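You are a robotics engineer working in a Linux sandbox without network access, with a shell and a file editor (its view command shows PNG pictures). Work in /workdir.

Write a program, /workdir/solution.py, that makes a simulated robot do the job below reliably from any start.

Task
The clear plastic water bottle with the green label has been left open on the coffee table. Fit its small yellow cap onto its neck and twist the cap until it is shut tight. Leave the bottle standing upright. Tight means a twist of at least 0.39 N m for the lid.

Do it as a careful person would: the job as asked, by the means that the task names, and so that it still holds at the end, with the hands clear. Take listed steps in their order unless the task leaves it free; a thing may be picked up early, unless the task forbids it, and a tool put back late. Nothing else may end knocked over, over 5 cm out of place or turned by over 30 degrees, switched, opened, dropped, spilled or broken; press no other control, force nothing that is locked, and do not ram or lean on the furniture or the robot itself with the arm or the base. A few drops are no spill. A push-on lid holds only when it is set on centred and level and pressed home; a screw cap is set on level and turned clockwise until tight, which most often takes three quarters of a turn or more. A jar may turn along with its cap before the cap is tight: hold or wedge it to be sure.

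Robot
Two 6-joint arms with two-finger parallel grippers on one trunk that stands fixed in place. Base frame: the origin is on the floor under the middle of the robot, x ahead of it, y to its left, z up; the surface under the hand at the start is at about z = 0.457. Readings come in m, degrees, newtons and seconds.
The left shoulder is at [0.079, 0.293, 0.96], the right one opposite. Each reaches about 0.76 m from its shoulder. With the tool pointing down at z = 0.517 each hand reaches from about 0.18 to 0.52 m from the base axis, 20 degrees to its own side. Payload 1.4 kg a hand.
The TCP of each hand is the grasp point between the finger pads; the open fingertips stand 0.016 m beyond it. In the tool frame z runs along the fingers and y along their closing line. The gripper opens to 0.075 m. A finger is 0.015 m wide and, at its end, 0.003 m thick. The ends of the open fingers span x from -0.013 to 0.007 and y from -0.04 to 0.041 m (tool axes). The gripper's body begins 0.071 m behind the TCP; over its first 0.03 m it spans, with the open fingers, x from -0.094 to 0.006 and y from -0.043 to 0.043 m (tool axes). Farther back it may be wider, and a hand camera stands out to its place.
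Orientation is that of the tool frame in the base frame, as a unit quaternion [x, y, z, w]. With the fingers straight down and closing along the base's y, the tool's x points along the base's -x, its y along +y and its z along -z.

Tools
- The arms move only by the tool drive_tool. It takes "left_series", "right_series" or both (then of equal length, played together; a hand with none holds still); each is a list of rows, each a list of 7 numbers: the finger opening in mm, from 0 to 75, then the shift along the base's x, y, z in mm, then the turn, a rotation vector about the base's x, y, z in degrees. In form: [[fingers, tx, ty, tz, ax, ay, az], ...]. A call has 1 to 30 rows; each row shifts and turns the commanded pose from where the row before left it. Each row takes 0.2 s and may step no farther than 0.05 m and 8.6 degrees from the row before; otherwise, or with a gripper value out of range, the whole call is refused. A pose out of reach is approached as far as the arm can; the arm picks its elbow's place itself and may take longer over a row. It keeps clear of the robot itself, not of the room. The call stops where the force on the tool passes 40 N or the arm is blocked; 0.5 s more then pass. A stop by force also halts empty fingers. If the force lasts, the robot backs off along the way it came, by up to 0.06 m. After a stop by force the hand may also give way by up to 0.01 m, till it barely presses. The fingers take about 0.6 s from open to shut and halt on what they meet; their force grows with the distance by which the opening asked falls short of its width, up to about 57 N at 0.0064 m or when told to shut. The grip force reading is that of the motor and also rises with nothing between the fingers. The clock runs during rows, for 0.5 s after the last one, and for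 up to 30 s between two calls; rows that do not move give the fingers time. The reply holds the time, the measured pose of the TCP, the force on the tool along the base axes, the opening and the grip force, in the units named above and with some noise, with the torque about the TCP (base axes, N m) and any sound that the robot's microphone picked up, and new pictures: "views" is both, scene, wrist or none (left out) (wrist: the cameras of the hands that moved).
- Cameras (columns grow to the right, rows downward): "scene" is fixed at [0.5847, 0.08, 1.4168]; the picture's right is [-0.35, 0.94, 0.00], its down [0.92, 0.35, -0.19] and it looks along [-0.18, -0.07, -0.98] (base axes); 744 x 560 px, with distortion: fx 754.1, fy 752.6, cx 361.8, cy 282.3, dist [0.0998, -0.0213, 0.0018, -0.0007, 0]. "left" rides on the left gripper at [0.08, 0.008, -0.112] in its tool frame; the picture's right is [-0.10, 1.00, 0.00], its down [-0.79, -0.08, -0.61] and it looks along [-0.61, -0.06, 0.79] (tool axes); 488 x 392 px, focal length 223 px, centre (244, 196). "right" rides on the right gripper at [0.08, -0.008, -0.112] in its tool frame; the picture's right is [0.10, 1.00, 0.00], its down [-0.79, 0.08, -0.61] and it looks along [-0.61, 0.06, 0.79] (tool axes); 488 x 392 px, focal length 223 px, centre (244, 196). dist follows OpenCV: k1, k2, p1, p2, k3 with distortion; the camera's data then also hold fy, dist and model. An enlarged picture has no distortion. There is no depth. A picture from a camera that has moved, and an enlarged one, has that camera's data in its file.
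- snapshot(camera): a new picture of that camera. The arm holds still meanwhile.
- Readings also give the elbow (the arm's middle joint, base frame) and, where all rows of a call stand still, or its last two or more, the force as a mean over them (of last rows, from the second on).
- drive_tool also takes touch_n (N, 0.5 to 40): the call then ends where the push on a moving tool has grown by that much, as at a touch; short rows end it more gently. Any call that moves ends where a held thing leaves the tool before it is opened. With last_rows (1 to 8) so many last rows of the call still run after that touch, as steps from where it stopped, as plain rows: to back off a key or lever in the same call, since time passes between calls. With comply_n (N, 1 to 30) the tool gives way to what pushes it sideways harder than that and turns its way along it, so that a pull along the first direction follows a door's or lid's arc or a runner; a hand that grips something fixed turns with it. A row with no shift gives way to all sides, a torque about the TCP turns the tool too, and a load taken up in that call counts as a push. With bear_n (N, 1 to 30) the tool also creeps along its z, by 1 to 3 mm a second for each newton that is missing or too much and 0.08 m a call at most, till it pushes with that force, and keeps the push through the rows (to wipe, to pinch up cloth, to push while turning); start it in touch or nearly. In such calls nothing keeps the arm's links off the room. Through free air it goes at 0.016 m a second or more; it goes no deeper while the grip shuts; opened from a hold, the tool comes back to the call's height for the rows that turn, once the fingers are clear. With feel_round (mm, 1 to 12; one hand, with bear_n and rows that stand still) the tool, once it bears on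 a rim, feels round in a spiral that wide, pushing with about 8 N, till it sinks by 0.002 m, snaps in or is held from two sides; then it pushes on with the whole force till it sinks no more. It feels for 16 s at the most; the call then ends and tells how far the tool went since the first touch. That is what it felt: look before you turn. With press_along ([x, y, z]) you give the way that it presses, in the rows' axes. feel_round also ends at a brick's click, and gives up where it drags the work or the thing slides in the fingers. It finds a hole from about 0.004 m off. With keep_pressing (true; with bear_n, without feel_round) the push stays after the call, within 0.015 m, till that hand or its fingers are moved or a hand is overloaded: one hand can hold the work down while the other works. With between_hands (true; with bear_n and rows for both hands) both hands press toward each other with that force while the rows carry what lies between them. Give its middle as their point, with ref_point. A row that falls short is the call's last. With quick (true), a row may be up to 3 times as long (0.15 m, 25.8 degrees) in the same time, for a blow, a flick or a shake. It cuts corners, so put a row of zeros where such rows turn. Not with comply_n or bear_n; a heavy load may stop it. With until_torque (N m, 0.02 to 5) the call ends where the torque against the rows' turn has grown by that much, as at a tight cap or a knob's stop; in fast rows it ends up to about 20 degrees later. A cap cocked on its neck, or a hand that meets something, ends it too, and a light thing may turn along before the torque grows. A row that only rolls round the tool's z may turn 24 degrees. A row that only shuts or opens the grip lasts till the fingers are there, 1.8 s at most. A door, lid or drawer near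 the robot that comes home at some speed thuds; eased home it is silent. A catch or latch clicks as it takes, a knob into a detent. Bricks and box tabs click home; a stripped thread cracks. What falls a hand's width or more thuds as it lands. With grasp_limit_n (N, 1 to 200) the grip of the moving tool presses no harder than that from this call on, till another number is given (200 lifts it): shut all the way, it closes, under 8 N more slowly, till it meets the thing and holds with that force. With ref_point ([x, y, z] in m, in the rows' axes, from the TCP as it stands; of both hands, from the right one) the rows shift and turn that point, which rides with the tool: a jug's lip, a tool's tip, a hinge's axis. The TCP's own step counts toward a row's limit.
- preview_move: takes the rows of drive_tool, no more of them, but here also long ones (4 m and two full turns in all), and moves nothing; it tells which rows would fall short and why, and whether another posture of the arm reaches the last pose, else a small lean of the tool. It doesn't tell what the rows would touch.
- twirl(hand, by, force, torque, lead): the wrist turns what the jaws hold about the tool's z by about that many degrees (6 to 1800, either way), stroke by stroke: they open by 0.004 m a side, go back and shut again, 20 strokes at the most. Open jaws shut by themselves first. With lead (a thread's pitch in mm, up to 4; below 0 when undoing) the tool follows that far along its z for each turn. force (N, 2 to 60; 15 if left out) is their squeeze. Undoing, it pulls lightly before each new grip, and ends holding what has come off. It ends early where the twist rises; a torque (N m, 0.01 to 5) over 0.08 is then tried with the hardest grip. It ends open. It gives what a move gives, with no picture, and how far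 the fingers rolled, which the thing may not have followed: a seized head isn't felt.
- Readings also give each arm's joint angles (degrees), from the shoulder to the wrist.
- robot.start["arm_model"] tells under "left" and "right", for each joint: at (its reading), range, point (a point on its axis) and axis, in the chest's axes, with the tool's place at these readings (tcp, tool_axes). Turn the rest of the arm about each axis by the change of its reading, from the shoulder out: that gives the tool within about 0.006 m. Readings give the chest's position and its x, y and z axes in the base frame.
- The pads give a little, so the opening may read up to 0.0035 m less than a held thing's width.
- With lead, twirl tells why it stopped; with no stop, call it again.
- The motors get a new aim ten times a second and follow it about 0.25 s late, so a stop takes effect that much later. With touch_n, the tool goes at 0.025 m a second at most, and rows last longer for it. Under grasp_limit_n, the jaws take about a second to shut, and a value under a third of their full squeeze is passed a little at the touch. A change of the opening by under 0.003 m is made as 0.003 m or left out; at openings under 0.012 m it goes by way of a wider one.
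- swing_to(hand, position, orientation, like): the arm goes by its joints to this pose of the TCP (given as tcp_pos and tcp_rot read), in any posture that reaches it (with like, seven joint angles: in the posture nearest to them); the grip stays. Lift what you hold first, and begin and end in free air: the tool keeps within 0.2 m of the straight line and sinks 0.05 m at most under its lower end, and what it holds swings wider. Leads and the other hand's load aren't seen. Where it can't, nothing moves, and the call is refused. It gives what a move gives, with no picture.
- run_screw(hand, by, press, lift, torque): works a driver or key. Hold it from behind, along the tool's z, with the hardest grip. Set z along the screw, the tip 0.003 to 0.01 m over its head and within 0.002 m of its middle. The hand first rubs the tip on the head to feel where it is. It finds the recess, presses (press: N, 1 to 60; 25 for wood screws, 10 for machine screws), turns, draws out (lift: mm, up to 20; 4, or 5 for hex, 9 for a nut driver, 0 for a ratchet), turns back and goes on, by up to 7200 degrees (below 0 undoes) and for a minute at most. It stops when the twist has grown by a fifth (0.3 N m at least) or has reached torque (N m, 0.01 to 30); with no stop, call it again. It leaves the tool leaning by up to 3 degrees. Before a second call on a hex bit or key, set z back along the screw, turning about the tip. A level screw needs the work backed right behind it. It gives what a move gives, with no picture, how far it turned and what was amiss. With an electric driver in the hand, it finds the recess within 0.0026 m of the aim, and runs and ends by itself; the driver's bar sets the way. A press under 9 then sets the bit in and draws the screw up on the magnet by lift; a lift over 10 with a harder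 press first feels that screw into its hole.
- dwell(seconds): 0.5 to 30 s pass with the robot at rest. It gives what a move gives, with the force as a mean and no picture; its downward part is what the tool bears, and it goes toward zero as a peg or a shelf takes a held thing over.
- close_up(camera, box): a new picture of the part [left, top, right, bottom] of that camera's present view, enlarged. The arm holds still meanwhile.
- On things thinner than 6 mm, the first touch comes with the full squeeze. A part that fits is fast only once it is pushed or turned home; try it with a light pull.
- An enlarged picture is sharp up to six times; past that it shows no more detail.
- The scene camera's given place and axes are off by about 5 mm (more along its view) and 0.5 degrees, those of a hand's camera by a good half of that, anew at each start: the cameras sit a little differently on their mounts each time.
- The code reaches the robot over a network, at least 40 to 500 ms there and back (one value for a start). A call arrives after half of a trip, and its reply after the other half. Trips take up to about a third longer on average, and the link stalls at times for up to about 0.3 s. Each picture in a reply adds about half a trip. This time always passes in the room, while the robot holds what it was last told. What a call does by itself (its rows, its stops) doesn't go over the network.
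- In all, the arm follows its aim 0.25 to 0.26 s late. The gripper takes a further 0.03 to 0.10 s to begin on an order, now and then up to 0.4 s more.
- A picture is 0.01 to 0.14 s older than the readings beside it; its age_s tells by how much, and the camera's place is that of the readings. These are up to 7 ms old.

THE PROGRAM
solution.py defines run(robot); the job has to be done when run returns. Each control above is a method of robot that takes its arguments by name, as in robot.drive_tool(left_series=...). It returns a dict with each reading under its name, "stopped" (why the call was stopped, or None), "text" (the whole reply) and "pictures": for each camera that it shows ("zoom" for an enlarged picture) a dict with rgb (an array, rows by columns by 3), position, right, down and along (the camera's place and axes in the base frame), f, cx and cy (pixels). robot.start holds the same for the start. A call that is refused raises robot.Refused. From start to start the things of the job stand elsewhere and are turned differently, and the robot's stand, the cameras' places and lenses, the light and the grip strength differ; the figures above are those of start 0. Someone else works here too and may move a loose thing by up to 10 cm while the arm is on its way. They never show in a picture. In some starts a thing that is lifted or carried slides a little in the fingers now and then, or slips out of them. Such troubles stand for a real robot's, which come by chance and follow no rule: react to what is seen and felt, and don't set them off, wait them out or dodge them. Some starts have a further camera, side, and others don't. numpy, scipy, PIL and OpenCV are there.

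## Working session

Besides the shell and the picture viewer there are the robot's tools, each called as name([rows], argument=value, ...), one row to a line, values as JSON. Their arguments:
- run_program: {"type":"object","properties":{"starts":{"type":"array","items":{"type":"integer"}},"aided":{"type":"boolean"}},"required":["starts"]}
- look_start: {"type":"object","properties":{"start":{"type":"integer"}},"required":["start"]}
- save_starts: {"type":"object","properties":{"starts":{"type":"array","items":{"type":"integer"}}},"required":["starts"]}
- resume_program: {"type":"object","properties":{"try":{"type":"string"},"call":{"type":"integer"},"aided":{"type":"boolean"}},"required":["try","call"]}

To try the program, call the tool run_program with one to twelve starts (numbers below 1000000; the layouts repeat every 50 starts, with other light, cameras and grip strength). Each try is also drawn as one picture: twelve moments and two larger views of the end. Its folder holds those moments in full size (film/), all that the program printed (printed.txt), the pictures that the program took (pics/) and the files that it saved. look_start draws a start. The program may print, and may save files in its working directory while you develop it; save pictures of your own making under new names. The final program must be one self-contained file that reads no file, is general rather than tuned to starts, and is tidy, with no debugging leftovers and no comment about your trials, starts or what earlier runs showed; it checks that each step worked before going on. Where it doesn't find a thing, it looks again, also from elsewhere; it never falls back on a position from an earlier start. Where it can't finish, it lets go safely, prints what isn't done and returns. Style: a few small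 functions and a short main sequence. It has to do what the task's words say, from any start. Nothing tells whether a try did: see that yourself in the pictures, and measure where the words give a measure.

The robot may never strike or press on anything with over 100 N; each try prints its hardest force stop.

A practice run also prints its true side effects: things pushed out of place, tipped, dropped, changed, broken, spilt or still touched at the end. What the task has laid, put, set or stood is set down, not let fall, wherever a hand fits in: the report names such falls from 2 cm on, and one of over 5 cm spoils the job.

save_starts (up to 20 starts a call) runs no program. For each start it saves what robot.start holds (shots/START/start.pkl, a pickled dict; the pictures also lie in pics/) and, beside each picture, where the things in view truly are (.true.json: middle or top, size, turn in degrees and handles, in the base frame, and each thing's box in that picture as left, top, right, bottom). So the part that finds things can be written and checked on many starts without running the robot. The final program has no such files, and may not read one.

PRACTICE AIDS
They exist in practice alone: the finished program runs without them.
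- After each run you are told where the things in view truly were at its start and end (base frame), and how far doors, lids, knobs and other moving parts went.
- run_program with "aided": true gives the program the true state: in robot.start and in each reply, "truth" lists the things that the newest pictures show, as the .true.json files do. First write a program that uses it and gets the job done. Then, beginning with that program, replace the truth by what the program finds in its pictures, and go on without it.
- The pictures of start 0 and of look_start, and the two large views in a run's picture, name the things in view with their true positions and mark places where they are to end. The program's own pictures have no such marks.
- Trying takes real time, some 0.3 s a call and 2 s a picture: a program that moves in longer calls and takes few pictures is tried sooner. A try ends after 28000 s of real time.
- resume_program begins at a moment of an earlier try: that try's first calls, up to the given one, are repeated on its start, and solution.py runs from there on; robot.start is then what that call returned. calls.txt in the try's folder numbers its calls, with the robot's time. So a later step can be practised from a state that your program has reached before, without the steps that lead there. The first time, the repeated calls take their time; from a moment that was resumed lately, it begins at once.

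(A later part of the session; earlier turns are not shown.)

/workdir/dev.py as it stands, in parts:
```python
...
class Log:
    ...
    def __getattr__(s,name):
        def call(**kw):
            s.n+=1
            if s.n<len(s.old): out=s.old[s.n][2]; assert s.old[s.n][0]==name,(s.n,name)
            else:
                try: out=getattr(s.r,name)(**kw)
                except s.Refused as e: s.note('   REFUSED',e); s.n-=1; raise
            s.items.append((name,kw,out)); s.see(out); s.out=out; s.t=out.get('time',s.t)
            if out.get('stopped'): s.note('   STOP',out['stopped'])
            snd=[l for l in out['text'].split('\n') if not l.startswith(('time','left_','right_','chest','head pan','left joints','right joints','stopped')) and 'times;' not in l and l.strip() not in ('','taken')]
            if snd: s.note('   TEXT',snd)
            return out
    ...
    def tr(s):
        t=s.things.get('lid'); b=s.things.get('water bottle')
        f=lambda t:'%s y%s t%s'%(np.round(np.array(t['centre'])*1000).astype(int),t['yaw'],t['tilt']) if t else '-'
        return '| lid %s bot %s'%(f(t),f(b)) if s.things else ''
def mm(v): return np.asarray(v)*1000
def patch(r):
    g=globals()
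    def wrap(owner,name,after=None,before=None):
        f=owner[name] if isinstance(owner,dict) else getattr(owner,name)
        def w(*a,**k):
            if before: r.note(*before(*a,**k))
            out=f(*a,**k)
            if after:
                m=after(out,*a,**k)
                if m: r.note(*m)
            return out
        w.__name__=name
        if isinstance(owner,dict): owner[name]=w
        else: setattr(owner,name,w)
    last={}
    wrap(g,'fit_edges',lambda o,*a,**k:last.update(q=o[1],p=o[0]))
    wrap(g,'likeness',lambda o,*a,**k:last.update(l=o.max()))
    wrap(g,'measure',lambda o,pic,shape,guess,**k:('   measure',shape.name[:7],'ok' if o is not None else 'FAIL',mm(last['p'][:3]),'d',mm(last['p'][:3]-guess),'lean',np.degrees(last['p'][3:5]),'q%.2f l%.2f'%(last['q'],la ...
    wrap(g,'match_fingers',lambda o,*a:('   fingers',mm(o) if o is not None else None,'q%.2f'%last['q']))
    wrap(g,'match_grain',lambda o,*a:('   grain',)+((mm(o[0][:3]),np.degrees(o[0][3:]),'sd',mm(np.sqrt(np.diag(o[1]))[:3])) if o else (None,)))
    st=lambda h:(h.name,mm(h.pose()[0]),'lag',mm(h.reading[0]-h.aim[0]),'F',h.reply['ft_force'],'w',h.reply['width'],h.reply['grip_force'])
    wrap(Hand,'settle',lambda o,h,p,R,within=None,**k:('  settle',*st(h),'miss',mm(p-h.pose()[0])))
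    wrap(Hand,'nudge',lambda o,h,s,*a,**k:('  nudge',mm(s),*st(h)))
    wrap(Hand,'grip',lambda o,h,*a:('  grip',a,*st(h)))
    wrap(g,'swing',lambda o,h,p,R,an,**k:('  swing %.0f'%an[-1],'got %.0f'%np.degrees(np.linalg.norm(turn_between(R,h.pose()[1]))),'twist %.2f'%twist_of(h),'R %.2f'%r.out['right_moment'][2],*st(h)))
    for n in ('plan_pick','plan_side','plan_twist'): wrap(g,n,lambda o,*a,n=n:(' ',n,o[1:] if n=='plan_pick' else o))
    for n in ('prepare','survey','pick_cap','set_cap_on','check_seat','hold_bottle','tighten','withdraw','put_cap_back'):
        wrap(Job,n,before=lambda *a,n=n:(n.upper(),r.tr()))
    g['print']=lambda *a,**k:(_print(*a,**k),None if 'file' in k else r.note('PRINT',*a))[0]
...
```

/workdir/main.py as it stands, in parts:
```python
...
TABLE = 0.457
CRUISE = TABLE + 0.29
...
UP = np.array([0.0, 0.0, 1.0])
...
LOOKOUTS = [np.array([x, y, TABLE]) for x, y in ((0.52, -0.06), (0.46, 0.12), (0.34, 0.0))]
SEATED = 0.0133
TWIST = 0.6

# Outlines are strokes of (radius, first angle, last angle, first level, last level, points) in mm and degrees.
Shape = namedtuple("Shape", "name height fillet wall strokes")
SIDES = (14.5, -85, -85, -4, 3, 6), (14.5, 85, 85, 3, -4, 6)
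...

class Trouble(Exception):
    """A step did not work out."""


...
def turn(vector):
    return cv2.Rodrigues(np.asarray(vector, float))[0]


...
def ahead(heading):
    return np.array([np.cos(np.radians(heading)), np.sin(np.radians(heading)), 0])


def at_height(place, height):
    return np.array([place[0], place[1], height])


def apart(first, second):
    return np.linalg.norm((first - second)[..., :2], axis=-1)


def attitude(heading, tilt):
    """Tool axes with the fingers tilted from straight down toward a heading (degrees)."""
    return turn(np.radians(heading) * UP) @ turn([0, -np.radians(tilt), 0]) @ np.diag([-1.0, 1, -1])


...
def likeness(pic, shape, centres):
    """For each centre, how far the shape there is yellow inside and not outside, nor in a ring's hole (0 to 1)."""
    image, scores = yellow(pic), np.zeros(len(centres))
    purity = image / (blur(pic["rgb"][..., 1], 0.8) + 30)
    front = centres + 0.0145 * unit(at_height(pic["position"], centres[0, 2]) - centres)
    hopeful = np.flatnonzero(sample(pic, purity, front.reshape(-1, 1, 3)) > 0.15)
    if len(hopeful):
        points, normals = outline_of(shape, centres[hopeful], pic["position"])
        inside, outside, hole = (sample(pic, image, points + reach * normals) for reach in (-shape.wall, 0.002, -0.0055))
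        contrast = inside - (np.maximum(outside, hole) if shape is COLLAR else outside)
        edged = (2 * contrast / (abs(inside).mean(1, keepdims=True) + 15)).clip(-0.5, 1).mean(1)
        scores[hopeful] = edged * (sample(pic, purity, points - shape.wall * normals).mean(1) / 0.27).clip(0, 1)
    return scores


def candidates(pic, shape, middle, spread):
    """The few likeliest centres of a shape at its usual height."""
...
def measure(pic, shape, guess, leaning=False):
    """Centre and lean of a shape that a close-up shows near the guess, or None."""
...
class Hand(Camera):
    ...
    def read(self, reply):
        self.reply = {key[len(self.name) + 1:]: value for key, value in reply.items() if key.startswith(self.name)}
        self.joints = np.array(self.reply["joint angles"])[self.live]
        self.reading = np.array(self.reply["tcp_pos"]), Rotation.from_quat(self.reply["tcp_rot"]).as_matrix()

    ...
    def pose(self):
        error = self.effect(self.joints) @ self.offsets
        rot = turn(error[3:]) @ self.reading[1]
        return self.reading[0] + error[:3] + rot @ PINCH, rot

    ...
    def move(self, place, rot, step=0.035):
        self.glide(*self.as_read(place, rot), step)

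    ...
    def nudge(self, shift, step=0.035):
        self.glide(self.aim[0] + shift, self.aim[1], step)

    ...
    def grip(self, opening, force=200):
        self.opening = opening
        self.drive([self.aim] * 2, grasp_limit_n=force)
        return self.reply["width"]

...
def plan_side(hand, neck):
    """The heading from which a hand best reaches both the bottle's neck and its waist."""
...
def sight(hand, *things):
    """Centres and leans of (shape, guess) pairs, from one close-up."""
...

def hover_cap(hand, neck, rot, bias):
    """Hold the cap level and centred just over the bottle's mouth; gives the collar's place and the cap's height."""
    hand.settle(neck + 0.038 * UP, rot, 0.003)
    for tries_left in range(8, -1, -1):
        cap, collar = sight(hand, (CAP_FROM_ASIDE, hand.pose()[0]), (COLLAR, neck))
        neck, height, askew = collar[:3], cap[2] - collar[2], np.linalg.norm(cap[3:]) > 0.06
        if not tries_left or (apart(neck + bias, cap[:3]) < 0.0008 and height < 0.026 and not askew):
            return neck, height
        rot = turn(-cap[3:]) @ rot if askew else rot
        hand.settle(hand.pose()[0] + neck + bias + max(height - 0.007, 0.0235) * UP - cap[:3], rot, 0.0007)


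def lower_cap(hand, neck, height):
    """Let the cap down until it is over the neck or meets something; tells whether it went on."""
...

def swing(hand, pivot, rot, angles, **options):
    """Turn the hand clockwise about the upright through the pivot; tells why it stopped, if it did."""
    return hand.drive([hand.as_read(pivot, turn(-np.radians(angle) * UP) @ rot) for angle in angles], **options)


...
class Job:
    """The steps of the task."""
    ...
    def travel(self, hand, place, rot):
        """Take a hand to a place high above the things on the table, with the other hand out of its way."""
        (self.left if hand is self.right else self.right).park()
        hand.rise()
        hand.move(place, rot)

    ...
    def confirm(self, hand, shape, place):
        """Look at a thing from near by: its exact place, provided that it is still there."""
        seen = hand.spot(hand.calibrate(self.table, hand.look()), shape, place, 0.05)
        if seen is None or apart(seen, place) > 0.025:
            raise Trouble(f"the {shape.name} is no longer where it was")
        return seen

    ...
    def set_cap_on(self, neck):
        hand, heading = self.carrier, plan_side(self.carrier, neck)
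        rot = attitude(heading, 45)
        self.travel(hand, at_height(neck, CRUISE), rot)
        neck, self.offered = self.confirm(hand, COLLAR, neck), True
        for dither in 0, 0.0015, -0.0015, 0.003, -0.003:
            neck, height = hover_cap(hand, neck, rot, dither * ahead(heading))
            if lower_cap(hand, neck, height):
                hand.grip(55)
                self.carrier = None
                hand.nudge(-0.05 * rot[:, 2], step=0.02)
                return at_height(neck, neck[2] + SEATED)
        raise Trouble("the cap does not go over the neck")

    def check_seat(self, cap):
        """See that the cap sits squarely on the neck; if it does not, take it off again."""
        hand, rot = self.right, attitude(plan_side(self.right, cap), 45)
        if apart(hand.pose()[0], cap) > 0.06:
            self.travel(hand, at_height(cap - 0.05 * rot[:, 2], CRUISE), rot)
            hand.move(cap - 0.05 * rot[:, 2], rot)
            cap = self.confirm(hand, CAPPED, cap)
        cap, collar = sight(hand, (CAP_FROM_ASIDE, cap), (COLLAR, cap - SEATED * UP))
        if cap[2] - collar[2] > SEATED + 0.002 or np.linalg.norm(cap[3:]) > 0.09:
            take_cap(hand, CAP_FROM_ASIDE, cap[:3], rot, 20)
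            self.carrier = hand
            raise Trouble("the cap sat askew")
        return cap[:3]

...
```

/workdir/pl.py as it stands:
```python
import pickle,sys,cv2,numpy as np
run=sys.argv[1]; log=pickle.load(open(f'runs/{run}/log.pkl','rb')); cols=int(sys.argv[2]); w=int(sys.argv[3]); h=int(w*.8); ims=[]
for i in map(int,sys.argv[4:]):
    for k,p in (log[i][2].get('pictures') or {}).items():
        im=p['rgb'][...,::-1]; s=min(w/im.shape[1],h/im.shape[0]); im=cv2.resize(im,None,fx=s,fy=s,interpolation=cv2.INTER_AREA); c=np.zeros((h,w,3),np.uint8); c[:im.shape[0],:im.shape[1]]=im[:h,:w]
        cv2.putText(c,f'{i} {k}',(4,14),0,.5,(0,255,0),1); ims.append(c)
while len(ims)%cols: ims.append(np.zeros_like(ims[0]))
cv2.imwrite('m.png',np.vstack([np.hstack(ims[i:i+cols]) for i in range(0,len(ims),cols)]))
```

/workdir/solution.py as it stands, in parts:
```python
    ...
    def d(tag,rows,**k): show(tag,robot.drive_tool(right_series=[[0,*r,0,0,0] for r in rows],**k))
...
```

```bash
cd /workdir && grep -n "FAIL" runs/013_start22/notes.txt | cut -c1-150; grep "bottle ok" runs/013_start22/notes.txt | grep -o "q0\.[0-9]* l0\.[0-9]*" | tr '\n' ' '; python3 pl.py 013_start22 4 400 28 48 83 92 $(grep FAIL runs/013_start22/notes.txt | cut -d' ' -f1 | head -4)
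```

```text
91:167 t180    measure bottle FAIL [367.4 103.4 657.2] d [-1.7  0.2  0.3] lean [ 0. -0.] q0.59 l0.38 | lid [369  98 683] y-67.0 t1 bot [369 100 563] y
96:171 t184    measure cap on  FAIL [372.5 100.9 653.8] d [  7.5   3.9 -16.2] lean [-0. -0.] q0.45 l0.62 | lid [ 326 -324  844] y-119.0 t39 bot [369 1
97:172 t184    measure cap on  FAIL [ 239.5 -264.6  652.9] d [ -1.   -3.1 -17.1] lean [-0. -0.] q0.36 l0.44 | lid [ 326 -324  844] y-119.0 t39 bot [36
98:173 t184    measure cap on  FAIL [372.1 270.4 662.8] d [ 2.6  3.9 -7.2] lean [-0. -0.] q0.32 l0.45 | lid [ 326 -324  844] y-119.0 t39 bot [369 100 
101:177 t191    measure cap on  FAIL [361.7 147.8 636.7] d [ 13.2  26.8 -33.3] lean [0. 0.] q0.38 l0.55 | lid [305  20 789] y-109.0 t34 bot [369 100 5
102:178 t191    measure cap on  FAIL [383.2 103.1 657.1] d [  0.2   3.1 -12.9] lean [-0.  0.] q0.30 l0.52 | lid [305  20 789] y-109.0 t34 bot [369 100
103:179 t191    measure cap on  FAIL [275.7 241.1 671.7] d [-0.8 -2.9  1.7] lean [-0.  0.] q0.32 l0.38 | lid [305  21 789] y-109.0 t34 bot [369 100 56
106:183 t199    measure cap on  FAIL [376.6  90.2 638.7] d [ 13.1  -8.3 -31.3] lean [-0.  0.] q0.29 l0.44 | lid [ 326 -324  846] y-119.0 t39 bot [369 
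107:184 t199    measure cap on  FAIL [310.  254.3 659.7] d [  3.5   2.8 -10.3] lean [0. 0.] q0.48 l0.62 | lid [ 326 -324  846] y-119.0 t39 bot [369 10
108:185 t199    measure cap on  FAIL [340.  272.7 688.9] d [-11.5  -4.3  18.9] lean [-0.  0.] q0.33 l0.38 | lid [ 326 -324  846] y-119.0 t39 bot [369 
119:202 t222    measure bottle FAIL [367.8 102.9 656.9] d [ 0.8 -0.5  0.6] lean [-0. -0.] q0.76 l0.39 | lid [368 103 683] y-70.0 t1 bot [369 100 563] 
124:206 t226    measure cap on  FAIL [372.7 101.1 652.8] d [  7.7   4.1 -17.2] lean [-0. -0.] q0.47 l0.62 | lid [ 327 -323  845] y-119.0 t39 bot [369 
125:207 t226    measure cap on  FAIL [ 239.6 -264.   656.1] d [ -0.9  -2.5 -13.9] lean [-0. -0.] q0.35 l0.43 | lid [ 327 -323  845] y-119.0 t39 bot [3
126:208 t226    measure cap on  FAIL [373.9 272.2 657.6] d [  4.4   5.7 -12.4] lean [0. 0.] q0.39 l0.45 | lid [ 327 -323  845] y-119.0 t39 bot [369 10
129:212 t234    measure cap on  FAIL [362.9 147.7 635.5] d [ 14.4  26.7 -34.5] lean [0. 0.] q0.35 l0.54 | lid [306  21 789] y-109.0 t34 bot [369 100 5
130:213 t234    measure cap on  FAIL [384.  102.5 657.5] d [  1.    2.5 -12.5] lean [-0.  0.] q0.28 l0.50 | lid [306  21 789] y-109.0 t34 bot [369 100
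131:214 t234    measure cap on  FAIL [276.6 241.4 671.4] d [-1.4 -2.6  1.4] lean [-0. -0.] q0.21 l0.38 | lid [306  21 789] y-109.0 t34 bot [369 100 56
134:218 t241    measure cap on  FAIL [377.6  89.9 653. ] d [ 20.1 -14.6 -17. ] lean [0. 0.] q0.40 l0.45 | lid [ 327 -325  846] y-119.0 t39 bot [369 10
135:219 t241    measure cap on  FAIL [318.6 256.  661.2] d [12.1  3.  -8.8] lean [-0. -0.] q0.39 l0.61 | lid [ 327 -325  846] y-119.0 t39 bot [369 100
136:220 t241    measure cap on  FAIL [348.9 275.6 673.7] d [-2.6 -2.9  3.7] lean [-0.  0.] q0.26 l0.42 | lid [ 327 -325  846] y-119.0 t39 bot [369 100
153:257 t285    measure bottle FAIL [367.2 103.5 656.1] d [-2.8  2.2 -1. ] lean [-0. -0.] q0.70 l0.38 | lid [371 100 680] y-67.0 t0 bot [369 100 563] 
158:261 t289    measure cap on  FAIL [372.6 101.  653.1] d [  7.6   4.  -16.9] lean [-0. -0.] q0.45 l0.62 | lid [ 326 -323  843] y-119.0 t39 bot [369 
159:262 t289    measure cap on  FAIL [ 240.7 -268.8  641.4] d [  0.2  -7.3 -28.6] lean [-0. -0.] q0.26 l0.44 | lid [ 326 -323  843] y-119.0 t39 bot [3
160:263 t289    measure cap on  FAIL [372.8 271.1 660.8] d [ 3.3  4.6 -9.2] lean [-0.  0.] q0.35 l0.46 | lid [ 326 -323  843] y-119.0 t39 bot [369 100
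163:267 t298    measure cap on  FAIL [361.5 148.  636.2] d [ 13.   27.  -33.8] lean [0. 0.] q0.35 l0.55 | lid [305  21 789] y-108.0 t34 bot [369 100 5
164:268 t298    measure cap on  FAIL [381.9 101.7 658.9] d [ -1.1   1.7 -11.1] lean [-0.  0.] q0.28 l0.53 | lid [305  21 789] y-108.0 t34 bot [369 100
165:269 t298    measure cap on  FAIL [276.7 239.9 671.7] d [ 0.2 -2.6  1.7] lean [0. 0.] q0.28 l0.38 | lid [305  21 789] y-108.0 t34 bot [369 100 563]
168:273 t305    measure cap on  FAIL [377.3  90.7 637.4] d [ 21.3 -13.8 -32.6] lean [ 0. -0.] q0.28 l0.52 | lid [ 324 -325  846] y-119.0 t39 bot [369 
169:274 t305    measure cap on  FAIL [308.7 253.8 660.8] d [ 2.2  2.3 -9.2] lean [0. 0.] q0.48 l0.62 | lid [ 324 -325  846] y-119.0 t39 bot [369 100 5
170:275 t305    measure cap on  FAIL [344.9 274.3 680.7] d [-6.6 -2.7 10.7] lean [-0. -0.] q0.37 l0.41 | lid [ 324 -325  846] y-119.0 t40 bot [369 100
181:284 t320    measure bottle FAIL [367.6 102.3 656.6] d [ 0.4 -1.5  0.9] lean [-0. -0.] q0.62 l0.37 | lid [369 102 683] y-66.0 t0 bot [369 100 563] 
186:288 t324    measure cap on  FAIL [372.5 100.9 653.7] d [  7.5   3.9 -16.3] lean [-0. -0.] q0.45 l0.62 | lid [ 324 -322  845] y-119.0 t39 bot [369 
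187:289 t324    measure cap on  FAIL [ 237.7 -260.6  667.9] d [-2.8  0.9 -2.1] lean [ 0. -0.] q0.37 l0.43 | lid [ 324 -322  845] y-119.0 t39 bot [369 
188:290 t324    measure cap on  FAIL [380.7 279.6 636.9] d [ 11.2  13.1 -33.1] lean [ 0. -0.] q0.36 l0.45 | lid [ 324 -322  845] y-119.0 t39 bot [369 
191:294 t333    measure cap on  FAIL [342.2 108.7 681.8] d [ -3.3 -10.8  11.8] lean [0. 0.] q0.34 l0.56 | lid [303  22 789] y-108.0 t34 bot [369 100 5
192:295 t333    measure cap on  FAIL [363.6  85.3 687.3] d [-7.4 -8.7 17.3] lean [0. 0.] q0.33 l0.61 | lid [303  22 789] y-108.0 t34 bot [369 100 563]
193:296 t333    measure cap on  FAIL [276.6 238.6 673.1] d [ 0.1 -3.9  3.1] lean [0. 0.] q0.34 l0.38 | lid [303  22 789] y-108.0 t34 bot [369 100 563]
196:300 t341    measure cap on  FAIL [377.1  91.3 637.9] d [ 19.6 -14.7 -32.1] lean [ 0. -0.] q0.30 l0.48 | lid [ 325 -325  848] y-119.0 t39 bot [369 
197:301 t341    measure cap on  FAIL [309.6 254.3 660.5] d [ 3.1  2.8 -9.5] lean [0. 0.] q0.48 l0.60 | lid [ 325 -325  848] y-119.0 t39 bot [369 100 5
198:302 t341    measure cap on  FAIL [343.6 274.3 683.1] d [-7.9 -4.2 13.1] lean [-0.  0.] q0.31 l0.39 | lid [ 325 -325  848] y-119.0 t39 bot [369 100
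212:321 t365    measure bottle FAIL [368.2 102.8 656.5] d [ 1.  -0.   0.3] lean [-0. -0.] q0.65 l0.39 | lid [369 103 680] y-67.0 t0 bot [369 100 563] 
217:325 t370    measure cap on  FAIL [372.6 101.  653.3] d [  6.1   4.  -16.7] lean [-0. -0.] q0.45 l0.63 | lid [ 325 -323  845] y-119.0 t39 bot [369 
218:326 t370    measure cap on  FAIL [ 241.4 -267.7  643.3] d [  0.9  -6.2 -26.7] lean [ 0. -0.] q0.40 l0.43 | lid [ 325 -323  845] y-119.0 t39 bot [3
219:327 t370    measure cap on  FAIL [373.8 272.  658.2] d [  4.3   5.5 -11.8] lean [0. 0.] q0.46 l0.46 | lid [ 325 -323  845] y-119.0 t39 bot [369 10
222:331 t378    measure cap on  FAIL [359.9 149.6 633.2] d [ 14.4  30.1 -36.8] lean [0. 0.] q0.26 l0.55 | lid [303  21 789] y-108.0 t35 bot [369 100 5
223:332 t378    measure cap on  FAIL [365.8  88.3 683.4] d [-5.2 -5.7 13.4] lean [0. 0.] q0.28 l0.58 | lid [303  21 789] y-108.0 t35 bot [369 100 563]
224:333 t378    measure cap on  FAIL [275.  239.8 671.6] d [ 1.5 -1.2  1.6] lean [ 0. -0.] q0.26 l0.39 | lid [303  21 789] y-108.0 t35 bot [369 100 56
227:337 t386    measure cap on  FAIL [377.5  90.3 636.9] d [ 21.5 -15.7 -33.1] lean [-0.  0.] q0.30 l0.44 | lid [ 326 -324  847] y-120.0 t39 bot [369 
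228:338 t386    measure cap on  FAIL [309.5 254.3 660. ] d [  3.    2.8 -10. ] lean [0. 0.] q0.47 l0.59 | lid [ 326 -324  847] y-120.0 t39 bot [369 10
229:339 t386    measure cap on  FAIL [344.  274.1 682.7] d [-7.5 -4.4 12.7] lean [-0. -0.] q0.38 l0.41 | lid [ 326 -324  847] y-120.0 t39 bot [369 100
240:356 t409    measure bottle FAIL [367.9 102.7 657.4] d [ 0.7 -0.4  1.8] lean [ 0. -0.] q0.62 l0.40 | lid [368 102 682] y-67.0 t0 bot [369 100 563] 
q0.60 l0.97 q0.83 l0.90 q0.79 l0.70 q0.64 l0.48 q0.65 l0.44 q0.69 l0.43 q0.75 l0.59 q0.71 l0.59 q0.76 l0.53 q0.75 l0.56 q0.70 l0.51 q0.62 l0.49 q0.61 l0.47 q0.65 l0.45 q0.60 l0.46 q0.68 l0.42 q0.66 l0.48 q0.70 l0.44 q0.66 l0.57 q0.59 l0.99 q0.81 l0.95 q0.77 l0.67 q0.61 l0.47 q0.56 l0.99 q0.83 l0.96 q0.76 l0.66 q0.65 l0.50 q0.63 l0.47 q0.72 l0.43 q0.60 l0.99 q0.80 l0.98 q0.77 l0.72 q0.58 l0.45 q0.59 l0.98 q0.84 l0.98 q0.77 l0.74 q0.60 l0.42 q0.61 l0.43 q0.58 l0.99 q0.87 l0.97 q0.72 l0.75 q0.59 l0.45 
```

```bash
cd /workdir && python3 - <<'E'
s=open('main.py').read()
def rep(a,b,n=1):
    global s
    assert s.count(a)>=1,a
    s=s.replace(a,b)
def between(a,b,new):
    global s
    i=s.index(a); j=s.index(b,i); s=s[:i]+new+s[j:]
between('Shape = named','class Trouble','''Shape = namedtuple("Shape", "name height fillet wall front strokes")
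SIDES = (14.5, -85, -85, -4, 3, 6), (14.5, 85, 85, 3, -4, 6)
TOP, SKIRT = (14.5, -100, -260, 5, 5, 20), (14.5, 80, -80, -5.2, -5.2, 24)
CAP = Shape("cap", TABLE + 0.0065, 0.0015, 0.004, 0.008, (*SIDES, TOP, SKIRT))
CAP_FROM_ASIDE = CAP._replace(strokes=(*SIDES, SKIRT))
CAPPED = Shape("bottle", TABLE + 0.213, 0.0015, 0.002, 0.008, (*SIDES, TOP, (14.5, 70, -70, -13.3, -13.3, 16)))
CAPPED_FROM_BELOW = CAPPED._replace(strokes=(*SIDES, (14.5, -80, 80, 5, 5, 14)))
BAND = (15.3, 88, -88, -1.5, -1.5, 24), (15.3, -85, -85, -1, 1.5, 4), (15.3, 85, 85, 1.5, -1, 4)
COLLAR = Shape("bottle", TABLE + 0.2, 0.0005, 0.0014, 0.0145,
               (*BAND, (15.3, -92, -115, 1.5, 1.5, 5), (15.3, 115, 92, 1.5, 1.5, 5), (14, -60, 60, 1.5, 1.5, 10)))
COLLAR_FROM_ASIDE = COLLAR._replace(strokes=(*BAND, (14.5, -60, 60, 1.5, 1.5, 14)))


''')
rep("front = centres + 0.0145 * unit","front = centres + shape.front * unit")
rep("(COLLAR, neck))","(COLLAR_FROM_ASIDE, neck))")
rep("(COLLAR, cap - SEATED * UP))","(COLLAR_FROM_ASIDE, cap - SEATED * UP))")
open('main.py','w').write(s)
E
cat > v11.py <<'E'
import pickle,time,re
exec(open('main.py').read())
np.set_printoptions(suppress=True,precision=1,linewidth=200)
L={r:pickle.load(open(f'runs/{r}_start22/log.pkl','rb')) for r in ('011','013','008')}
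P=lambda l,i:list(L[l][i][2]['pictures'].values())[0]
last={}; fe=fit_edges; lk=likeness
def fit_edges(*a): o=fe(*a); last['o']=o; return o
def likeness(*a): o=lk(*a); last['l']=o.max(); return o
def m(l,i,sh,g=None,lean=False):
    pic=P(l,i); g=next(candidates(pic,sh,np.array([.369,.1,.657]),.04),None) if g is None else g
    if g is None: return None,'none'
    o=measure(pic,sh,g,lean); return last['o'][0],'q%.2f l%.2f'%(last['o'][1],last['l'])
if __name__=='__main__':
  for r in (13.3,13.7,14,14.5):
    sh=COLLAR._replace(strokes=COLLAR.strokes[:-1]+((r,-60,60,1.5,1.5,10),)); COLLAR=sh
    print(r,[(lambda o:'%.0f %s'%(o[0][2]*1000,o[1]))(m(l,i,sh)) for l,i in (('011',138),('013',6),('011',79),('011',151),('013',10),('011',108),('013',26))])
  print([m(l,i,CAPPED)[1] for l,i in (('011',138),('013',6),('011',79),('011',151),('013',10),('011',108),('013',26))])
  print([m('008',i,CAPPED)[1] for i in (67,82,92,111)])
  notes=open('runs/013_start22/notes.txt').read().split('\n'); err=[]
  for n in notes:
    k=re.match(r'(\d+) t\d+ +measure cap ok \[ *([\d.]+) +([\d.]+) +([\d.]+) *\].*lid \[ *(\d+) +(\d+) +(\d+)\].*bot \[(\d+) +(\d+)',n)
    if k and float(k[4])>660:
        i=int(k[1]); v=np.array([float(x) for x in k.groups()[1:]])/1000
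        c,cs=m('013',i,CAP_FROM_ASIDE,v[:3]+[-.001,.005,.004],True); o,os=m('013',i,COLLAR_FROM_ASIDE,np.array([.366,.109,.661]))
        e=((c-o)[:3]-(v[3:6]-np.r_[v[6:8],.657]))*1000; err.append(e); print(i,e,cs,os,end=' | ')
  print(); print(np.mean(err,0),np.std(err,0))
E
python3 v11.py
```

```text
13.3 ['660 q0.62 l0.78', '659 q0.60 l0.79', '664 q0.75 l0.61', '647 q0.67 l0.98', '664 q0.68 l0.80', '664 q0.69 l0.61', '664 q0.68 l0.59']
13.7 ['660 q0.60 l0.84', '659 q0.60 l0.83', '664 q0.69 l0.63', '647 q0.66 l0.99', '664 q0.67 l0.82', '663 q0.64 l0.61', '664 q0.64 l0.60']
14 ['660 q0.57 l0.84', '659 q0.56 l0.84', '664 q0.69 l0.64', '647 q0.72 l0.99', '664 q0.72 l0.83', '663 q0.65 l0.61', '663 q0.65 l0.60']
14.5 ['660 q0.62 l0.88', '659 q0.64 l0.88', '664 q0.79 l0.64', '647 q0.83 l0.98', '664 q0.82 l0.83', '664 q0.73 l0.61', '664 q0.73 l0.60']
['q0.34 l0.53', 'q0.38 l0.54', 'q0.41 l0.52', 'q0.45 l0.48', 'q0.29 l0.60', 'q0.30 l0.49', 'q0.40 l0.48']
['q0.68 l0.88', 'q0.59 l0.73', 'q0.65 l0.84', 'q0.59 l0.64']
28 [ 0.3 -1.1  0.6] q0.82 l0.98 q0.71 l0.69 | 38 [-0.5  0.2 -0.2] q0.87 l0.99 q0.72 l0.74 | 48 [-0.1 -0.9  0.8] q0.80 l0.99 q0.82 l0.72 | 58 [-0.3 -0.8  1. ] q0.85 l0.98 q0.89 l0.86 | 68 [ 0.1 -0.6  1. ] q0.84 l0.99 q0.79 l0.87 | 78 [-0.4 -0.2 -0.1] q0.76 l0.98 q0.83 l0.86 | 83 [-0.1 -0.9  0.4] q0.79 l0.99 q0.85 l0.87 | 92 [-0.8 -0.5 -0. ] q0.82 l0.99 q0.88 l0.81 | 96 [ 0.1 -0.8  0.9] q0.81 l0.98 q0.65 l0.73 | 106 [ 0.  -0.4  1.1] q0.77 l0.99 q0.70 l0.74 | 116 [ 0.3 -1.1  1.6] q0.82 l0.99 q0.73 l0.64 | 126 [ 0.1 -1.5  0.8] q0.82 l0.98 q0.72 l0.64 | 135 [ 0.4 -0.6  0.3] q0.81 l0.98 q0.75 l0.69 | 145 [-0.3 -0.   0.4] q0.86 l0.99 q0.82 l0.71 | 152 [-0.3  0.1  0.6] q0.83 l0.98 q0.84 l0.71 | 157 [-0.2 -1.2  0.7] q0.81 l0.99 q0.73 l0.77 | 167 [-0.2 -0.6  0.8] q0.87 l1.00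 q0.69 l0.67 | 192 [ 0.1 -0.9  1.2] q0.86 l0.97 q0.74 l0.68 | 202 [ 0.3 -0.8  0.3] q0.84 l0.96 q0.84 l0.74 | 227 [ 0.2 -1.4  0.8] q0.82 l0.98 q0.71 l0.69 | 237 [-0.2 -0.3  0.9] q0.81 l0.99 q0.72 l0.68 | 247 [ 0.5 -0.3  0.2] q0.83 l1.00 q0.84 l0.76 | 257 [-0.2 -0.9  1.1] q0.82 l0.98 q0.88 l0.71 | 282 [ 0.  -1.2  0.5] q0.81 l0.98 q0.68 l0.67 | 284 [-0.2 -1.2  1.1] q0.83 l0.99 q0.77 l0.65 | 309 [ 0.7 -1.6  0.8] q0.81 l0.97 q0.66 l0.67 | 311 [ 0.1 -0.5  0.5] q0.88 l0.99 q0.80 l0.64 | 321 [-0.1 -1.2  0.4] q0.79 l0.98 q0.84 l0.67 | 346 [ 0.7 -1.8  1. ] q0.84 l0.96 q0.71 l0.68 | 356 [ 0.1 -1.1  0.8] q0.82 l0.98 q0.74 l0.68 | 
[-0.  -0.8  0.7] [0.3 0.5 0.4]
```

```bash
cd /workdir && python3 - <<'E'
s=open('main.py').read()
def rep(a,b,n=1):
    global s
    assert s.count(a)>=1,a
    s=s.replace(a,b)
def between(a,b,new):
    global s
    i=s.index(a); j=s.index(b,i); s=s[:i]+new+s[j:]
between('SIDES = (','class Trouble','''SIDES = (14.6, -85, -85, -4, 3, 6), (14.6, 85, 85, 3, -4, 6)
TOP, SKIRT = (14.5, -100, -260, 5, 5, 20), (14.6, 80, -80, -5.2, -5.2, 24)
CAP = Shape("cap", TABLE + 0.0065, 0.0015, 0.004, 0.008, (*SIDES, TOP, SKIRT))
CAP_FROM_ASIDE = CAP._replace(strokes=(*SIDES, SKIRT))
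CAPPED = Shape("bottle", TABLE + 0.213, 0.0015, 0.002, 0.008, (*SIDES, TOP, (14.5, 70, -70, -13.3, -13.3, 16)))
CAPPED_FROM_BELOW = CAPPED._replace(strokes=(*SIDES, (14.5, -80, 80, 5, 5, 14)))
COLLAR_FROM_ASIDE = Shape("bottle", TABLE + 0.2, 0.0005, 0.0014, 0.0145, (
    (15.3, 88, -88, -1.5, -1.5, 24), (15.3, -85, -85, -1, 1.5, 4), (14.5, -60, 60, 1.5, 1.5, 14), (15.3, 85, 85, 1.5, -1, 4)))
COLLAR = COLLAR_FROM_ASIDE._replace(
    strokes=(*COLLAR_FROM_ASIDE.strokes, (15.3, -92, -115, 1.5, 1.5, 5), (15.3, 115, 92, 1.5, 1.5, 5)))


''')
rep("SEATED = 0.0133\n","SEATED, ON_RIM = 0.0133, 0.0195\n")
between('def hover_cap','def swing(','''def lower_cap(hand, neck, rot, bias):
    """Steer the cap down by sight, never upward, so that the joints' friction stays the same; gives the two centres."""
    hand.move(neck + 0.06 * UP, rot)
    hand.move(neck + 0.037 * UP, rot)
    for _ in range(24):
        cap, collar = sight(hand, (CAP_FROM_ASIDE, hand.pose()[0]), (COLLAR_FROM_ASIDE, neck))
        neck, height, off = collar[:3], cap[2] - collar[2], apart(collar[:3] + bias, cap[:3])
        pressing = hand.reading[0][2] - hand.aim[0][2] > 0.011
        if height < SEATED + 0.0012 or pressing or (off > 0.002 and abs(height - ON_RIM) < 0.0012):
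            break
        if height < ON_RIM + 0.0012:
            hand.nudge(-np.clip(height - SEATED, 0.0015, 0.003) * UP)
        elif height > ON_RIM + 0.008 and np.linalg.norm(cap[3:]) > 0.1:
            rot = turn(-cap[3:]) @ rot
            hand.move(hand.pose()[0] + 0.02 * UP, rot)
            hand.move(neck + 0.037 * UP, rot)
        else:
            down = np.clip(height - ON_RIM - 0.0035 * (off > 0.0012) + 0.002 * (off <= 0.0012), 0, 0.005)
            hand.nudge(at_height(0.7 * (neck + bias - cap[:3]), -down))
    return cap[:3], neck


''')
between('        for dither in','        raise Trouble("the cap does not go over','''        for dither in 0, 0, 0.001, -0.001, 0.002, -0.002:
            cap, neck = lower_cap(hand, neck, rot, dither * ahead(heading))
            if cap[2] - neck[2] < SEATED + 0.003:
                hand.grip(55)
                self.carrier = None
                hand.nudge(-0.05 * rot[:, 2], step=0.02)
                return neck + SEATED * UP
            hand.nudge(0.03 * UP)
''')
open('main.py','w').write(s)
d=open('dev.py').read()
d=d.replace("""    wrap(g,'measure',lambda o,pic,shape,guess,**k:('   measure',""","""    def sg(o,h,*t):
        if len(o)==2:
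            l,b=r.things.get('lid'),r.things.get('water bottle')
            return ('   rel',mm(o[0]-o[1])[:3],'lean',np.degrees(o[0][3:5]),'true',(mm(l['centre'])-mm(b['centre'])-[0,0,94],l['tilt'],b['tilt']) if l and b else '','lag',mm(h.reading[0]-h.aim[0]),'q',last['qs'][-2:])
    wrap(g,'sight',sg); last['qs']=[]
    wrap(g,'measure',lambda o,pic,shape,guess,**k:last['qs'].append(int(100*last['q'])) or None if o is not None and shape in (CAP_FROM_ASIDE,COLLAR_FROM_ASIDE) and guess[2]>.6 else ('   measure',""")
d=d.replace("""wrap(Hand,'nudge',lambda o,h,s,*a,**k:('  nudge',mm(s),*st(h)))""","""wrap(Hand,'nudge',lambda o,h,s,*a,**k:('  nudge',mm(s),*st(h)) if np.linalg.norm(s)>.012 else None)""")
d=d.replace("""f=lambda t:'%s y%s t%s'%(np.round(np.array(t['centre'])*1000).astype(int),t['yaw'],t['tilt'])""","""f=lambda t:'%s y%d t%s'%(np.round(np.array(t['centre'])*1000).astype(int),t['yaw'],t['tilt'])""")
open('dev.py','w').write(d)
E
cat > exp1.py <<'E'

def _exp(self, neck):
    hand, heading = self.carrier, plan_side(self.carrier, neck)
    rot = attitude(heading, 45)
    self.travel(hand, at_height(neck, CRUISE), rot)
    neck = self.confirm(hand, COLLAR, neck)
    for b in [0,0],[0,0],[0,0],[1.5,0],[-1.5,0],[0,1.5],[0,-1.5],[3,0],[0,-3],[0,0]:
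        print('BIAS',b)
        cap,neck=lower_cap(hand,neck,rot,np.r_[b,0]/1000)
        print('RESULT',mm(cap-neck))
        hand.nudge(0.03*UP)
    raise SystemExit
Job.set_cap_on=_exp
E
cat main.py dev.py exp1.py | sed 's/(off > 0.002 and abs(height - ON_RIM) < 0.0012)/False/' > solution.py; echo "013_start22 22" > replay.txt; sed -n 20,30p runs/013_start22/calls.txt | cut -c1-100
```

```text
20 29.4 s drive_tool
21 32.1 s drive_tool
22 33.5 s drive_tool
23 35.9 s drive_tool
24 39.0 s drive_tool
25 39.1 s snapshot
26 40.0 s close_up
27 41.6 s drive_tool
28 41.7 s close_up
29 43.2 s drive_tool
30 44.8 s drive_tool
```

```bash
cd /workdir && python3 - <<'E'
d=open('dev.py').read()
d=d.replace("""    last={}
""","""    last={}
    def true_aim(o,h,*a,**k):
        if r.n<len(r.old):
            aim=None
            for n,kw,out in r.old[:r.n+1]:
                for row in kw.get(h.name+'_series',[]): aim=(aim[0]+np.array(row[1:4])/1000,turn(np.radians(row[4:]))@aim[1])
                if aim is None or out.get('stopped'): aim=np.array(out[h.name+'_tcp_pos']),Rotation.from_quat(out[h.name+'_tcp_rot']).as_matrix()
            h.aim=aim
    wrap(Hand,'drive',true_aim)
""")
d=d.replace("""            if s.n<len(s.old): out=s.old[s.n][2]; assert s.old[s.n][0]==name,(s.n,name)""","""            if s.n<len(s.old): nm,kw,out=s.old[s.n]; assert nm==name,(s.n,name)""")
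open('dev.py','w').write(d)
E
cat main.py dev.py exp1.py | sed 's/(off > 0.002 and abs(height - ON_RIM) < 0.0012)/False/' > solution.py; echo "013_start22 14" > replay.txt
```

```text
(no output)
```

resume_program(try="013_start22", call=14, aided=true)

```text
start 22: the program ran to its end; ended at 238 s after 282 calls; force stops 1, the hardest at 45 N; side effects: water bottle/cap is still touched; picture: runs/015_start22/film.png
truly, at the start (base frame, m): water bottle middle [0.369, 0.1, 0.563], turned -6.0 degrees; cologne pump middle [0.381, 0.298, 0.621], slid to -0.0 (shut 0.0, open 0.014); lid middle [0.516, -0.049, 0.463], turned -135.0 degrees; lemon cologne bottle middle [0.389, 0.29, 0.526], turned -135.0 degrees
truly, at the end (base frame, m): water bottle middle [0.35, 0.075, 0.563], turned -6.0 degrees; lid middle [0.344, 0.068, 0.685], turned -67.0 degrees; cologne pump middle [0.381, 0.298, 0.621], slid to -0.0 (shut 0.0, open 0.014); lemon cologne bottle middle [0.389, 0.29, 0.526], turned -135.0 degrees; television remote channel three key middle [0.588, 0.167, 0.477], slid to -0.0 (shut 0.0, open 0.003); television remote channel four key middle [0.605, 0.15, 0.477], slid to -0.0 (shut 0.0, open 0.003); television remote channel one key middle [0.605, 0.184, 0.477], slid to -0.0 (shut 0.0, open 0.003); television remote channel two key middle [0.622, 0.167, 0.477], slid to -0.0 (shut 0.0, open 0.003); television remote softer key middle [0.626, 0.205, 0.477], slid to -0.0 (shut 0.0, open 0.003); television remote last channel key middle [0.643, 0.188, 0.477], slid to -0.0 (shut 0.0, open 0.003); backgammon checker middle [0.128, 0.309, 0.469], turned -135.0 degrees; backgammon checker middle [0.153, 0.334, 0.469], turned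 -135.0 degrees; television remote middle [0.643, 0.205, 0.466], turned -45.0 degrees; television remote louder key middle [0.649, 0.228, 0.477], slid to -0.0 (shut 0.0, open 0.003); air conditioner remote power key middle [0.693, 0.085, 0.477], slid to -0.0 (shut 0.0, open 0.003); television remote next channel key middle [0.666, 0.211, 0.477], slid to -0.0 (shut 0.0, open 0.003)
truly, parts that move: cologne pump slides from 0 (shut) to 14 (open) mm: -0 at the start, -0 to -0 on the way, -0 at the end; television remote channel four key slides from 0 (shut) to 3 (open) mm: -0 at the start, -0 to -0 on the way, -0 at the end; television remote channel three key slides from 0 (shut) to 3 (open) mm: -0 at the start, -0 to -0 on the way, -0 at the end; air conditioner remote power key slides from 0 (shut) to 3 (open) mm: -0 at the start, -0 to -0 on the way, -0 at the end; television remote channel two key slides from 0 (shut) to 3 (open) mm: -0 at the start, -0 to -0 on the way, -0 at the end; television remote channel one key slides from 0 (shut) to 3 (open) mm: -0 at the start, -0 to -0 on the way, -0 at the end; television remote last channel key slides from 0 (shut) to 3 (open) mm: -0 at the start, -0 to -0 on the way, -0 at the end; air conditioner remote warmer key slides from 0 (shut) to 3 (open) mm: -0 at the start, -0 to -0 on the way, -0 at the end
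close_bottle: stopped in row 1 (right hand): the force on the tool passed its limit at 45 N (the readings are from after the stop); the commanded pose is now the measured one
BIAS [0, 0]
RESULT [-3.4 14.9 13.1]
BIAS [0, 0]
RESULT [-0.5  3.  12.3]
BIAS [0, 0]
close_bottle: the bottle is out of sight
BIAS [0, 0]
RESULT [-0.4  2.8 14.1]
BIAS [0, 0]
RESULT [ 0.5  1.5 18.6]
BIAS [0, 0]
RESULT [-0.4 -2.3 18.6]
BIAS [1.5, 0]
RESULT [ 2.7  1.3 19. ]
BIAS [-1.5, 0]
RESULT [-0.8  1.2 17.4]
BIAS [0, 1.5]
RESULT [ 0.6  3.1 18.9]
BIAS [0, -1.5]
RESULT [ 3.3 -0.2 19.1]
BIAS [3, 0]
RESULT [ 5.9  2.6 19.8]
BIAS [0, -3]
RESULT [-0.  -1.7 18.6]
BIAS [0, 0]
RESULT [ 0.3  1.7 18.3]
```

```bash
cd /workdir; sed 's/  */ /g; s/np.float64//g; s/array//g' runs/015_start22/notes.txt | cut -c1-175 | sed -n 14,75p
```

```text
11 t15 measure cap ok [520.8 -52. 452.9] d [ 5.8 -0.5 -10.6] lean [0. 0.] q0.81 l1.00 | lid [516 -49 463] y-135 t0 bot [369 100 563] y-6 t0
11 t15 PICK_CAP | lid [516 -49 463] y-135 t0 bot [369 100 563] y-6 t0
11 t15 plan_pick ((28.651028662319405), 45)
14 t24 grain [0.8 0.3 2.6] [ 0.4 -0. 0.9] sd [0.7 0.9 0.7]
15 t24 measure cap ok [517.9 -51.7 460.1] d [ 3.4 1.8 -3.4] lean [ 0. -0.] q0.70 l0.88 | lid [516 -49 463] y-135 t0 bot [369 100 563] y-6 t0
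17 t38 settle right [520.6 -51.8 484.5] lag [4.4 4.2 6.3] F [-1.0, 1.1, 3.3] w 0.0551 0.0 miss [-2.7 0.1 -0.3]
18 t38 measure cap ok [518. -50.7 459.8] d [ 0.1 1. -0.3] lean [-5.3 4.5] q0.85 l0.87 | lid [516 -49 463] y-135 t0 bot [369 100 563] y-6 t0
22 t42 STOP stopped in row 1 (right hand): the force on the tool passed its limit at 45 N (the readings are from after the stop); the commanded pose is now the measured one
22 t42 TEXT ['stops so far: 1, the hardest at 45 N']
22 t42 PRINT close_bottle: stopped in row 1 (right hand): the force on the tool passed its limit at 45 N (the readings are from after the stop); the commanded pose is now the 
22 t42 WITHDRAW | lid [516 -49 463] y-135 t0 bot [369 100 563] y-6 t0
23 t45 TEXT ['stops so far: 1, the hardest at 45 N']
23 t45 nudge [ 0. 0. 284.] right [518.4 -53.2 740.8] lag [ 1.4 -0.9 -5.2] F [3.0, 1.2, -4.0] w 0.0551 0.0
24 t47 TEXT ['stops so far: 1, the hardest at 45 N']
24 t47 SURVEY | lid [516 -49 463] y-135 t0 bot [369 100 563] y-6 t0
26 t47 measure bottle ok [367. 97.8 659.9] d [-1. -0.7 2.9] lean [ 0. -0.] q0.67 l0.87 | lid [516 -49 463] y-135 t0 bot [369 100 563] y-6 t0
27 t47 measure cap ok [525.5 -53.1 433.6] d [ 12. -1.6 -29.9] lean [ 0. -0.] q0.81 l1.00 | lid [516 -49 463] y-135 t0 bot [369 100 563] y-6 t0
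28 t56 TEXT ['stops so far: 1, the hardest at 45 N']
29 t56 fingers [-0. -0.2 -1.6] q0.80
29 t56 grain [ 0.8 -0.8 -0.3] [-0.2 -0. -0.2] sd [0.5 0.5 0.4]
30 t56 measure bottle ok [368.2 98.3 656.7] d [ 0.2 -0.2 -0.3] lean [ 0. -0.] q0.85 l0.88 | lid [516 -49 463] y-135 t0 bot [369 100 563] y-6 t0
31 t56 measure cap ok [520.8 -50.2 452.7] d [ 5.8 -1.7 -10.8] lean [0. 0.] q0.81 l0.99 | lid [516 -49 463] y-135 t0 bot [369 100 563] y-6 t0
31 t56 PICK_CAP | lid [516 -49 463] y-135 t0 bot [369 100 563] y-6 t0
31 t56 plan_pick ((28.94114725823723), 45)
32 t63 TEXT ['stops so far: 1, the hardest at 45 N']
33 t65 TEXT ['stops so far: 1, the hardest at 45 N']
34 t65 grain [ 0.7 -0.5 0.3] [ 0.1 -0.2 0.5] sd [0.8 0.9 0.7]
35 t65 measure cap ok [518.1 -51.8 460.4] d [ 3.6 1.7 -3.1] lean [ 0. -0.] q0.71 l0.88 | lid [516 -49 463] y-135 t0 bot [369 100 563] y-6 t0
36 t68 TEXT ['stops so far: 1, the hardest at 45 N']
37 t68 TEXT ['stops so far: 1, the hardest at 45 N']
37 t68 settle right [519.3 -51.5 483.9] lag [4.1 2.5 4.8] F [-5.4, -3.0, 6.5] w 0.0551 0.0 miss [-1.2 -0.2 0.6]
38 t68 measure cap ok [517.9 -51. 459.9] d [-0.2 0.8 -0.5] lean [-5.1 5. ] q0.84 l0.88 | lid [516 -49 463] y-135 t0 bot [369 100 563] y-6 t0
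39 t70 TEXT ['stops so far: 1, the hardest at 45 N']
39 t70 settle right [517.6 -51.7 463.3] lag [3.9 1.7 4.8] F [-3.6, -1.9, 4.9] w 0.0551 0.1 miss [0.3 0.8 0.2]
40 t72 TEXT ['stops so far: 1, the hardest at 45 N']
40 t72 grip (0, 20) right [518. -51.6 463.2] lag [4.3 1.9 4.8] F [-0.5, -0.2, 1.9] w 0.0308 16.1
41 t74 TEXT ['stops so far: 1, the hardest at 45 N']
41 t74 nudge [ 0. 0. 30.] right [508.4 -57.6 480.1] lag [-5. -3.9 -8.5] F [4.1, 3.5, -8.1] w 0.0308 16.0
41 t74 SET_CAP_ON | lid [506 -57 480] y-135 t2 bot [369 100 563] y-6 t0
41 t74 plan_side 97.30657774054113
42 t76 TEXT ['stops so far: 1, the hardest at 45 N']
42 t76 nudge [ 0. 0. 266.9] right [515.3 -54.3 749.9] lag [ 0.6 -1.4 -4. ] F [4.8, 1.5, -4.0] w 0.0308 16.1
43 t78 TEXT ['stops so far: 1, the hardest at 45 N']
44 t78 grain None
45 t78 measure bottle ok [367.9 102.2 655.5] d [ 0.4 1.2 -1.5] lean [ 0. -0.] q0.83 l0.65 | lid [372 94 749] y-68 t1 bot [369 100 563] y-6 t0
45 t78 PRINT BIAS [0, 0]
46 t80 TEXT ['stops so far: 1, the hardest at 45 N']
47 t81 TEXT ['stops so far: 1, the hardest at 45 N']
48 t81 rel [ 1.7 -3.3 35.7] lean [-2.5 -0.5] true (([ 2., -4., 36.]), 0, 0) lag [ 0.6 -3.4 1.9] q [80, 67]
49 t82 TEXT ['stops so far: 1, the hardest at 45 N']
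50 t82 rel [ 0.6 -0.8 30.9] lean [-1.3 -0.8] true (([ 1., -2., 31.]), 0, 0) lag [ 0.5 -3.6 2.4] q [78, 68]
51 t83 TEXT ['stops so far: 1, the hardest at 45 N']
52 t83 rel [ 0.6 0. 26.3] lean [-2.3 -0.8] true (([ 1., -2., 27.]), 1, 0) lag [ 0.8 -3.4 2.9] q [83, 69]
53 t84 TEXT ['stops so far: 1, the hardest at 45 N']
54 t84 rel [-0.1 -0.1 20.6] lean [-1.3 -1. ] true (([ 0., -2., 21.]), 0, 0) lag [ 0.8 -3.6 1.8] q [80, 77]
55 t86 TEXT ['stops so far: 1, the hardest at 45 N']
56 t86 rel [ 0.3 0.6 19.1] lean [-0.3 -0.9] true (([ 1., -1., 20.]), 1, 0) lag [ 1.1 -3. 3.5] q [82, 74]
57 t86 TEXT ['stops so far: 1, the hardest at 45 N']
58 t86 rel [ 0.4 0.9 18.9] lean [-1. -0.9] true (([ 2., 0., 19.]), 1, 1) lag [ 2.6 -1.1 6.7] q [80, 76]
59 t88 TEXT ['stops so far: 1, the hardest at 45 N']
60 t88 rel [ 0.3 1.9 18.3] lean [-1.4 -1.2] true (([ 2., 0., 19.]), 2, 1) lag [3.8 1.1 9.8] q [84, 79]
61 t89 TEXT ['stops so far: 1, the hardest at 45 N']
```

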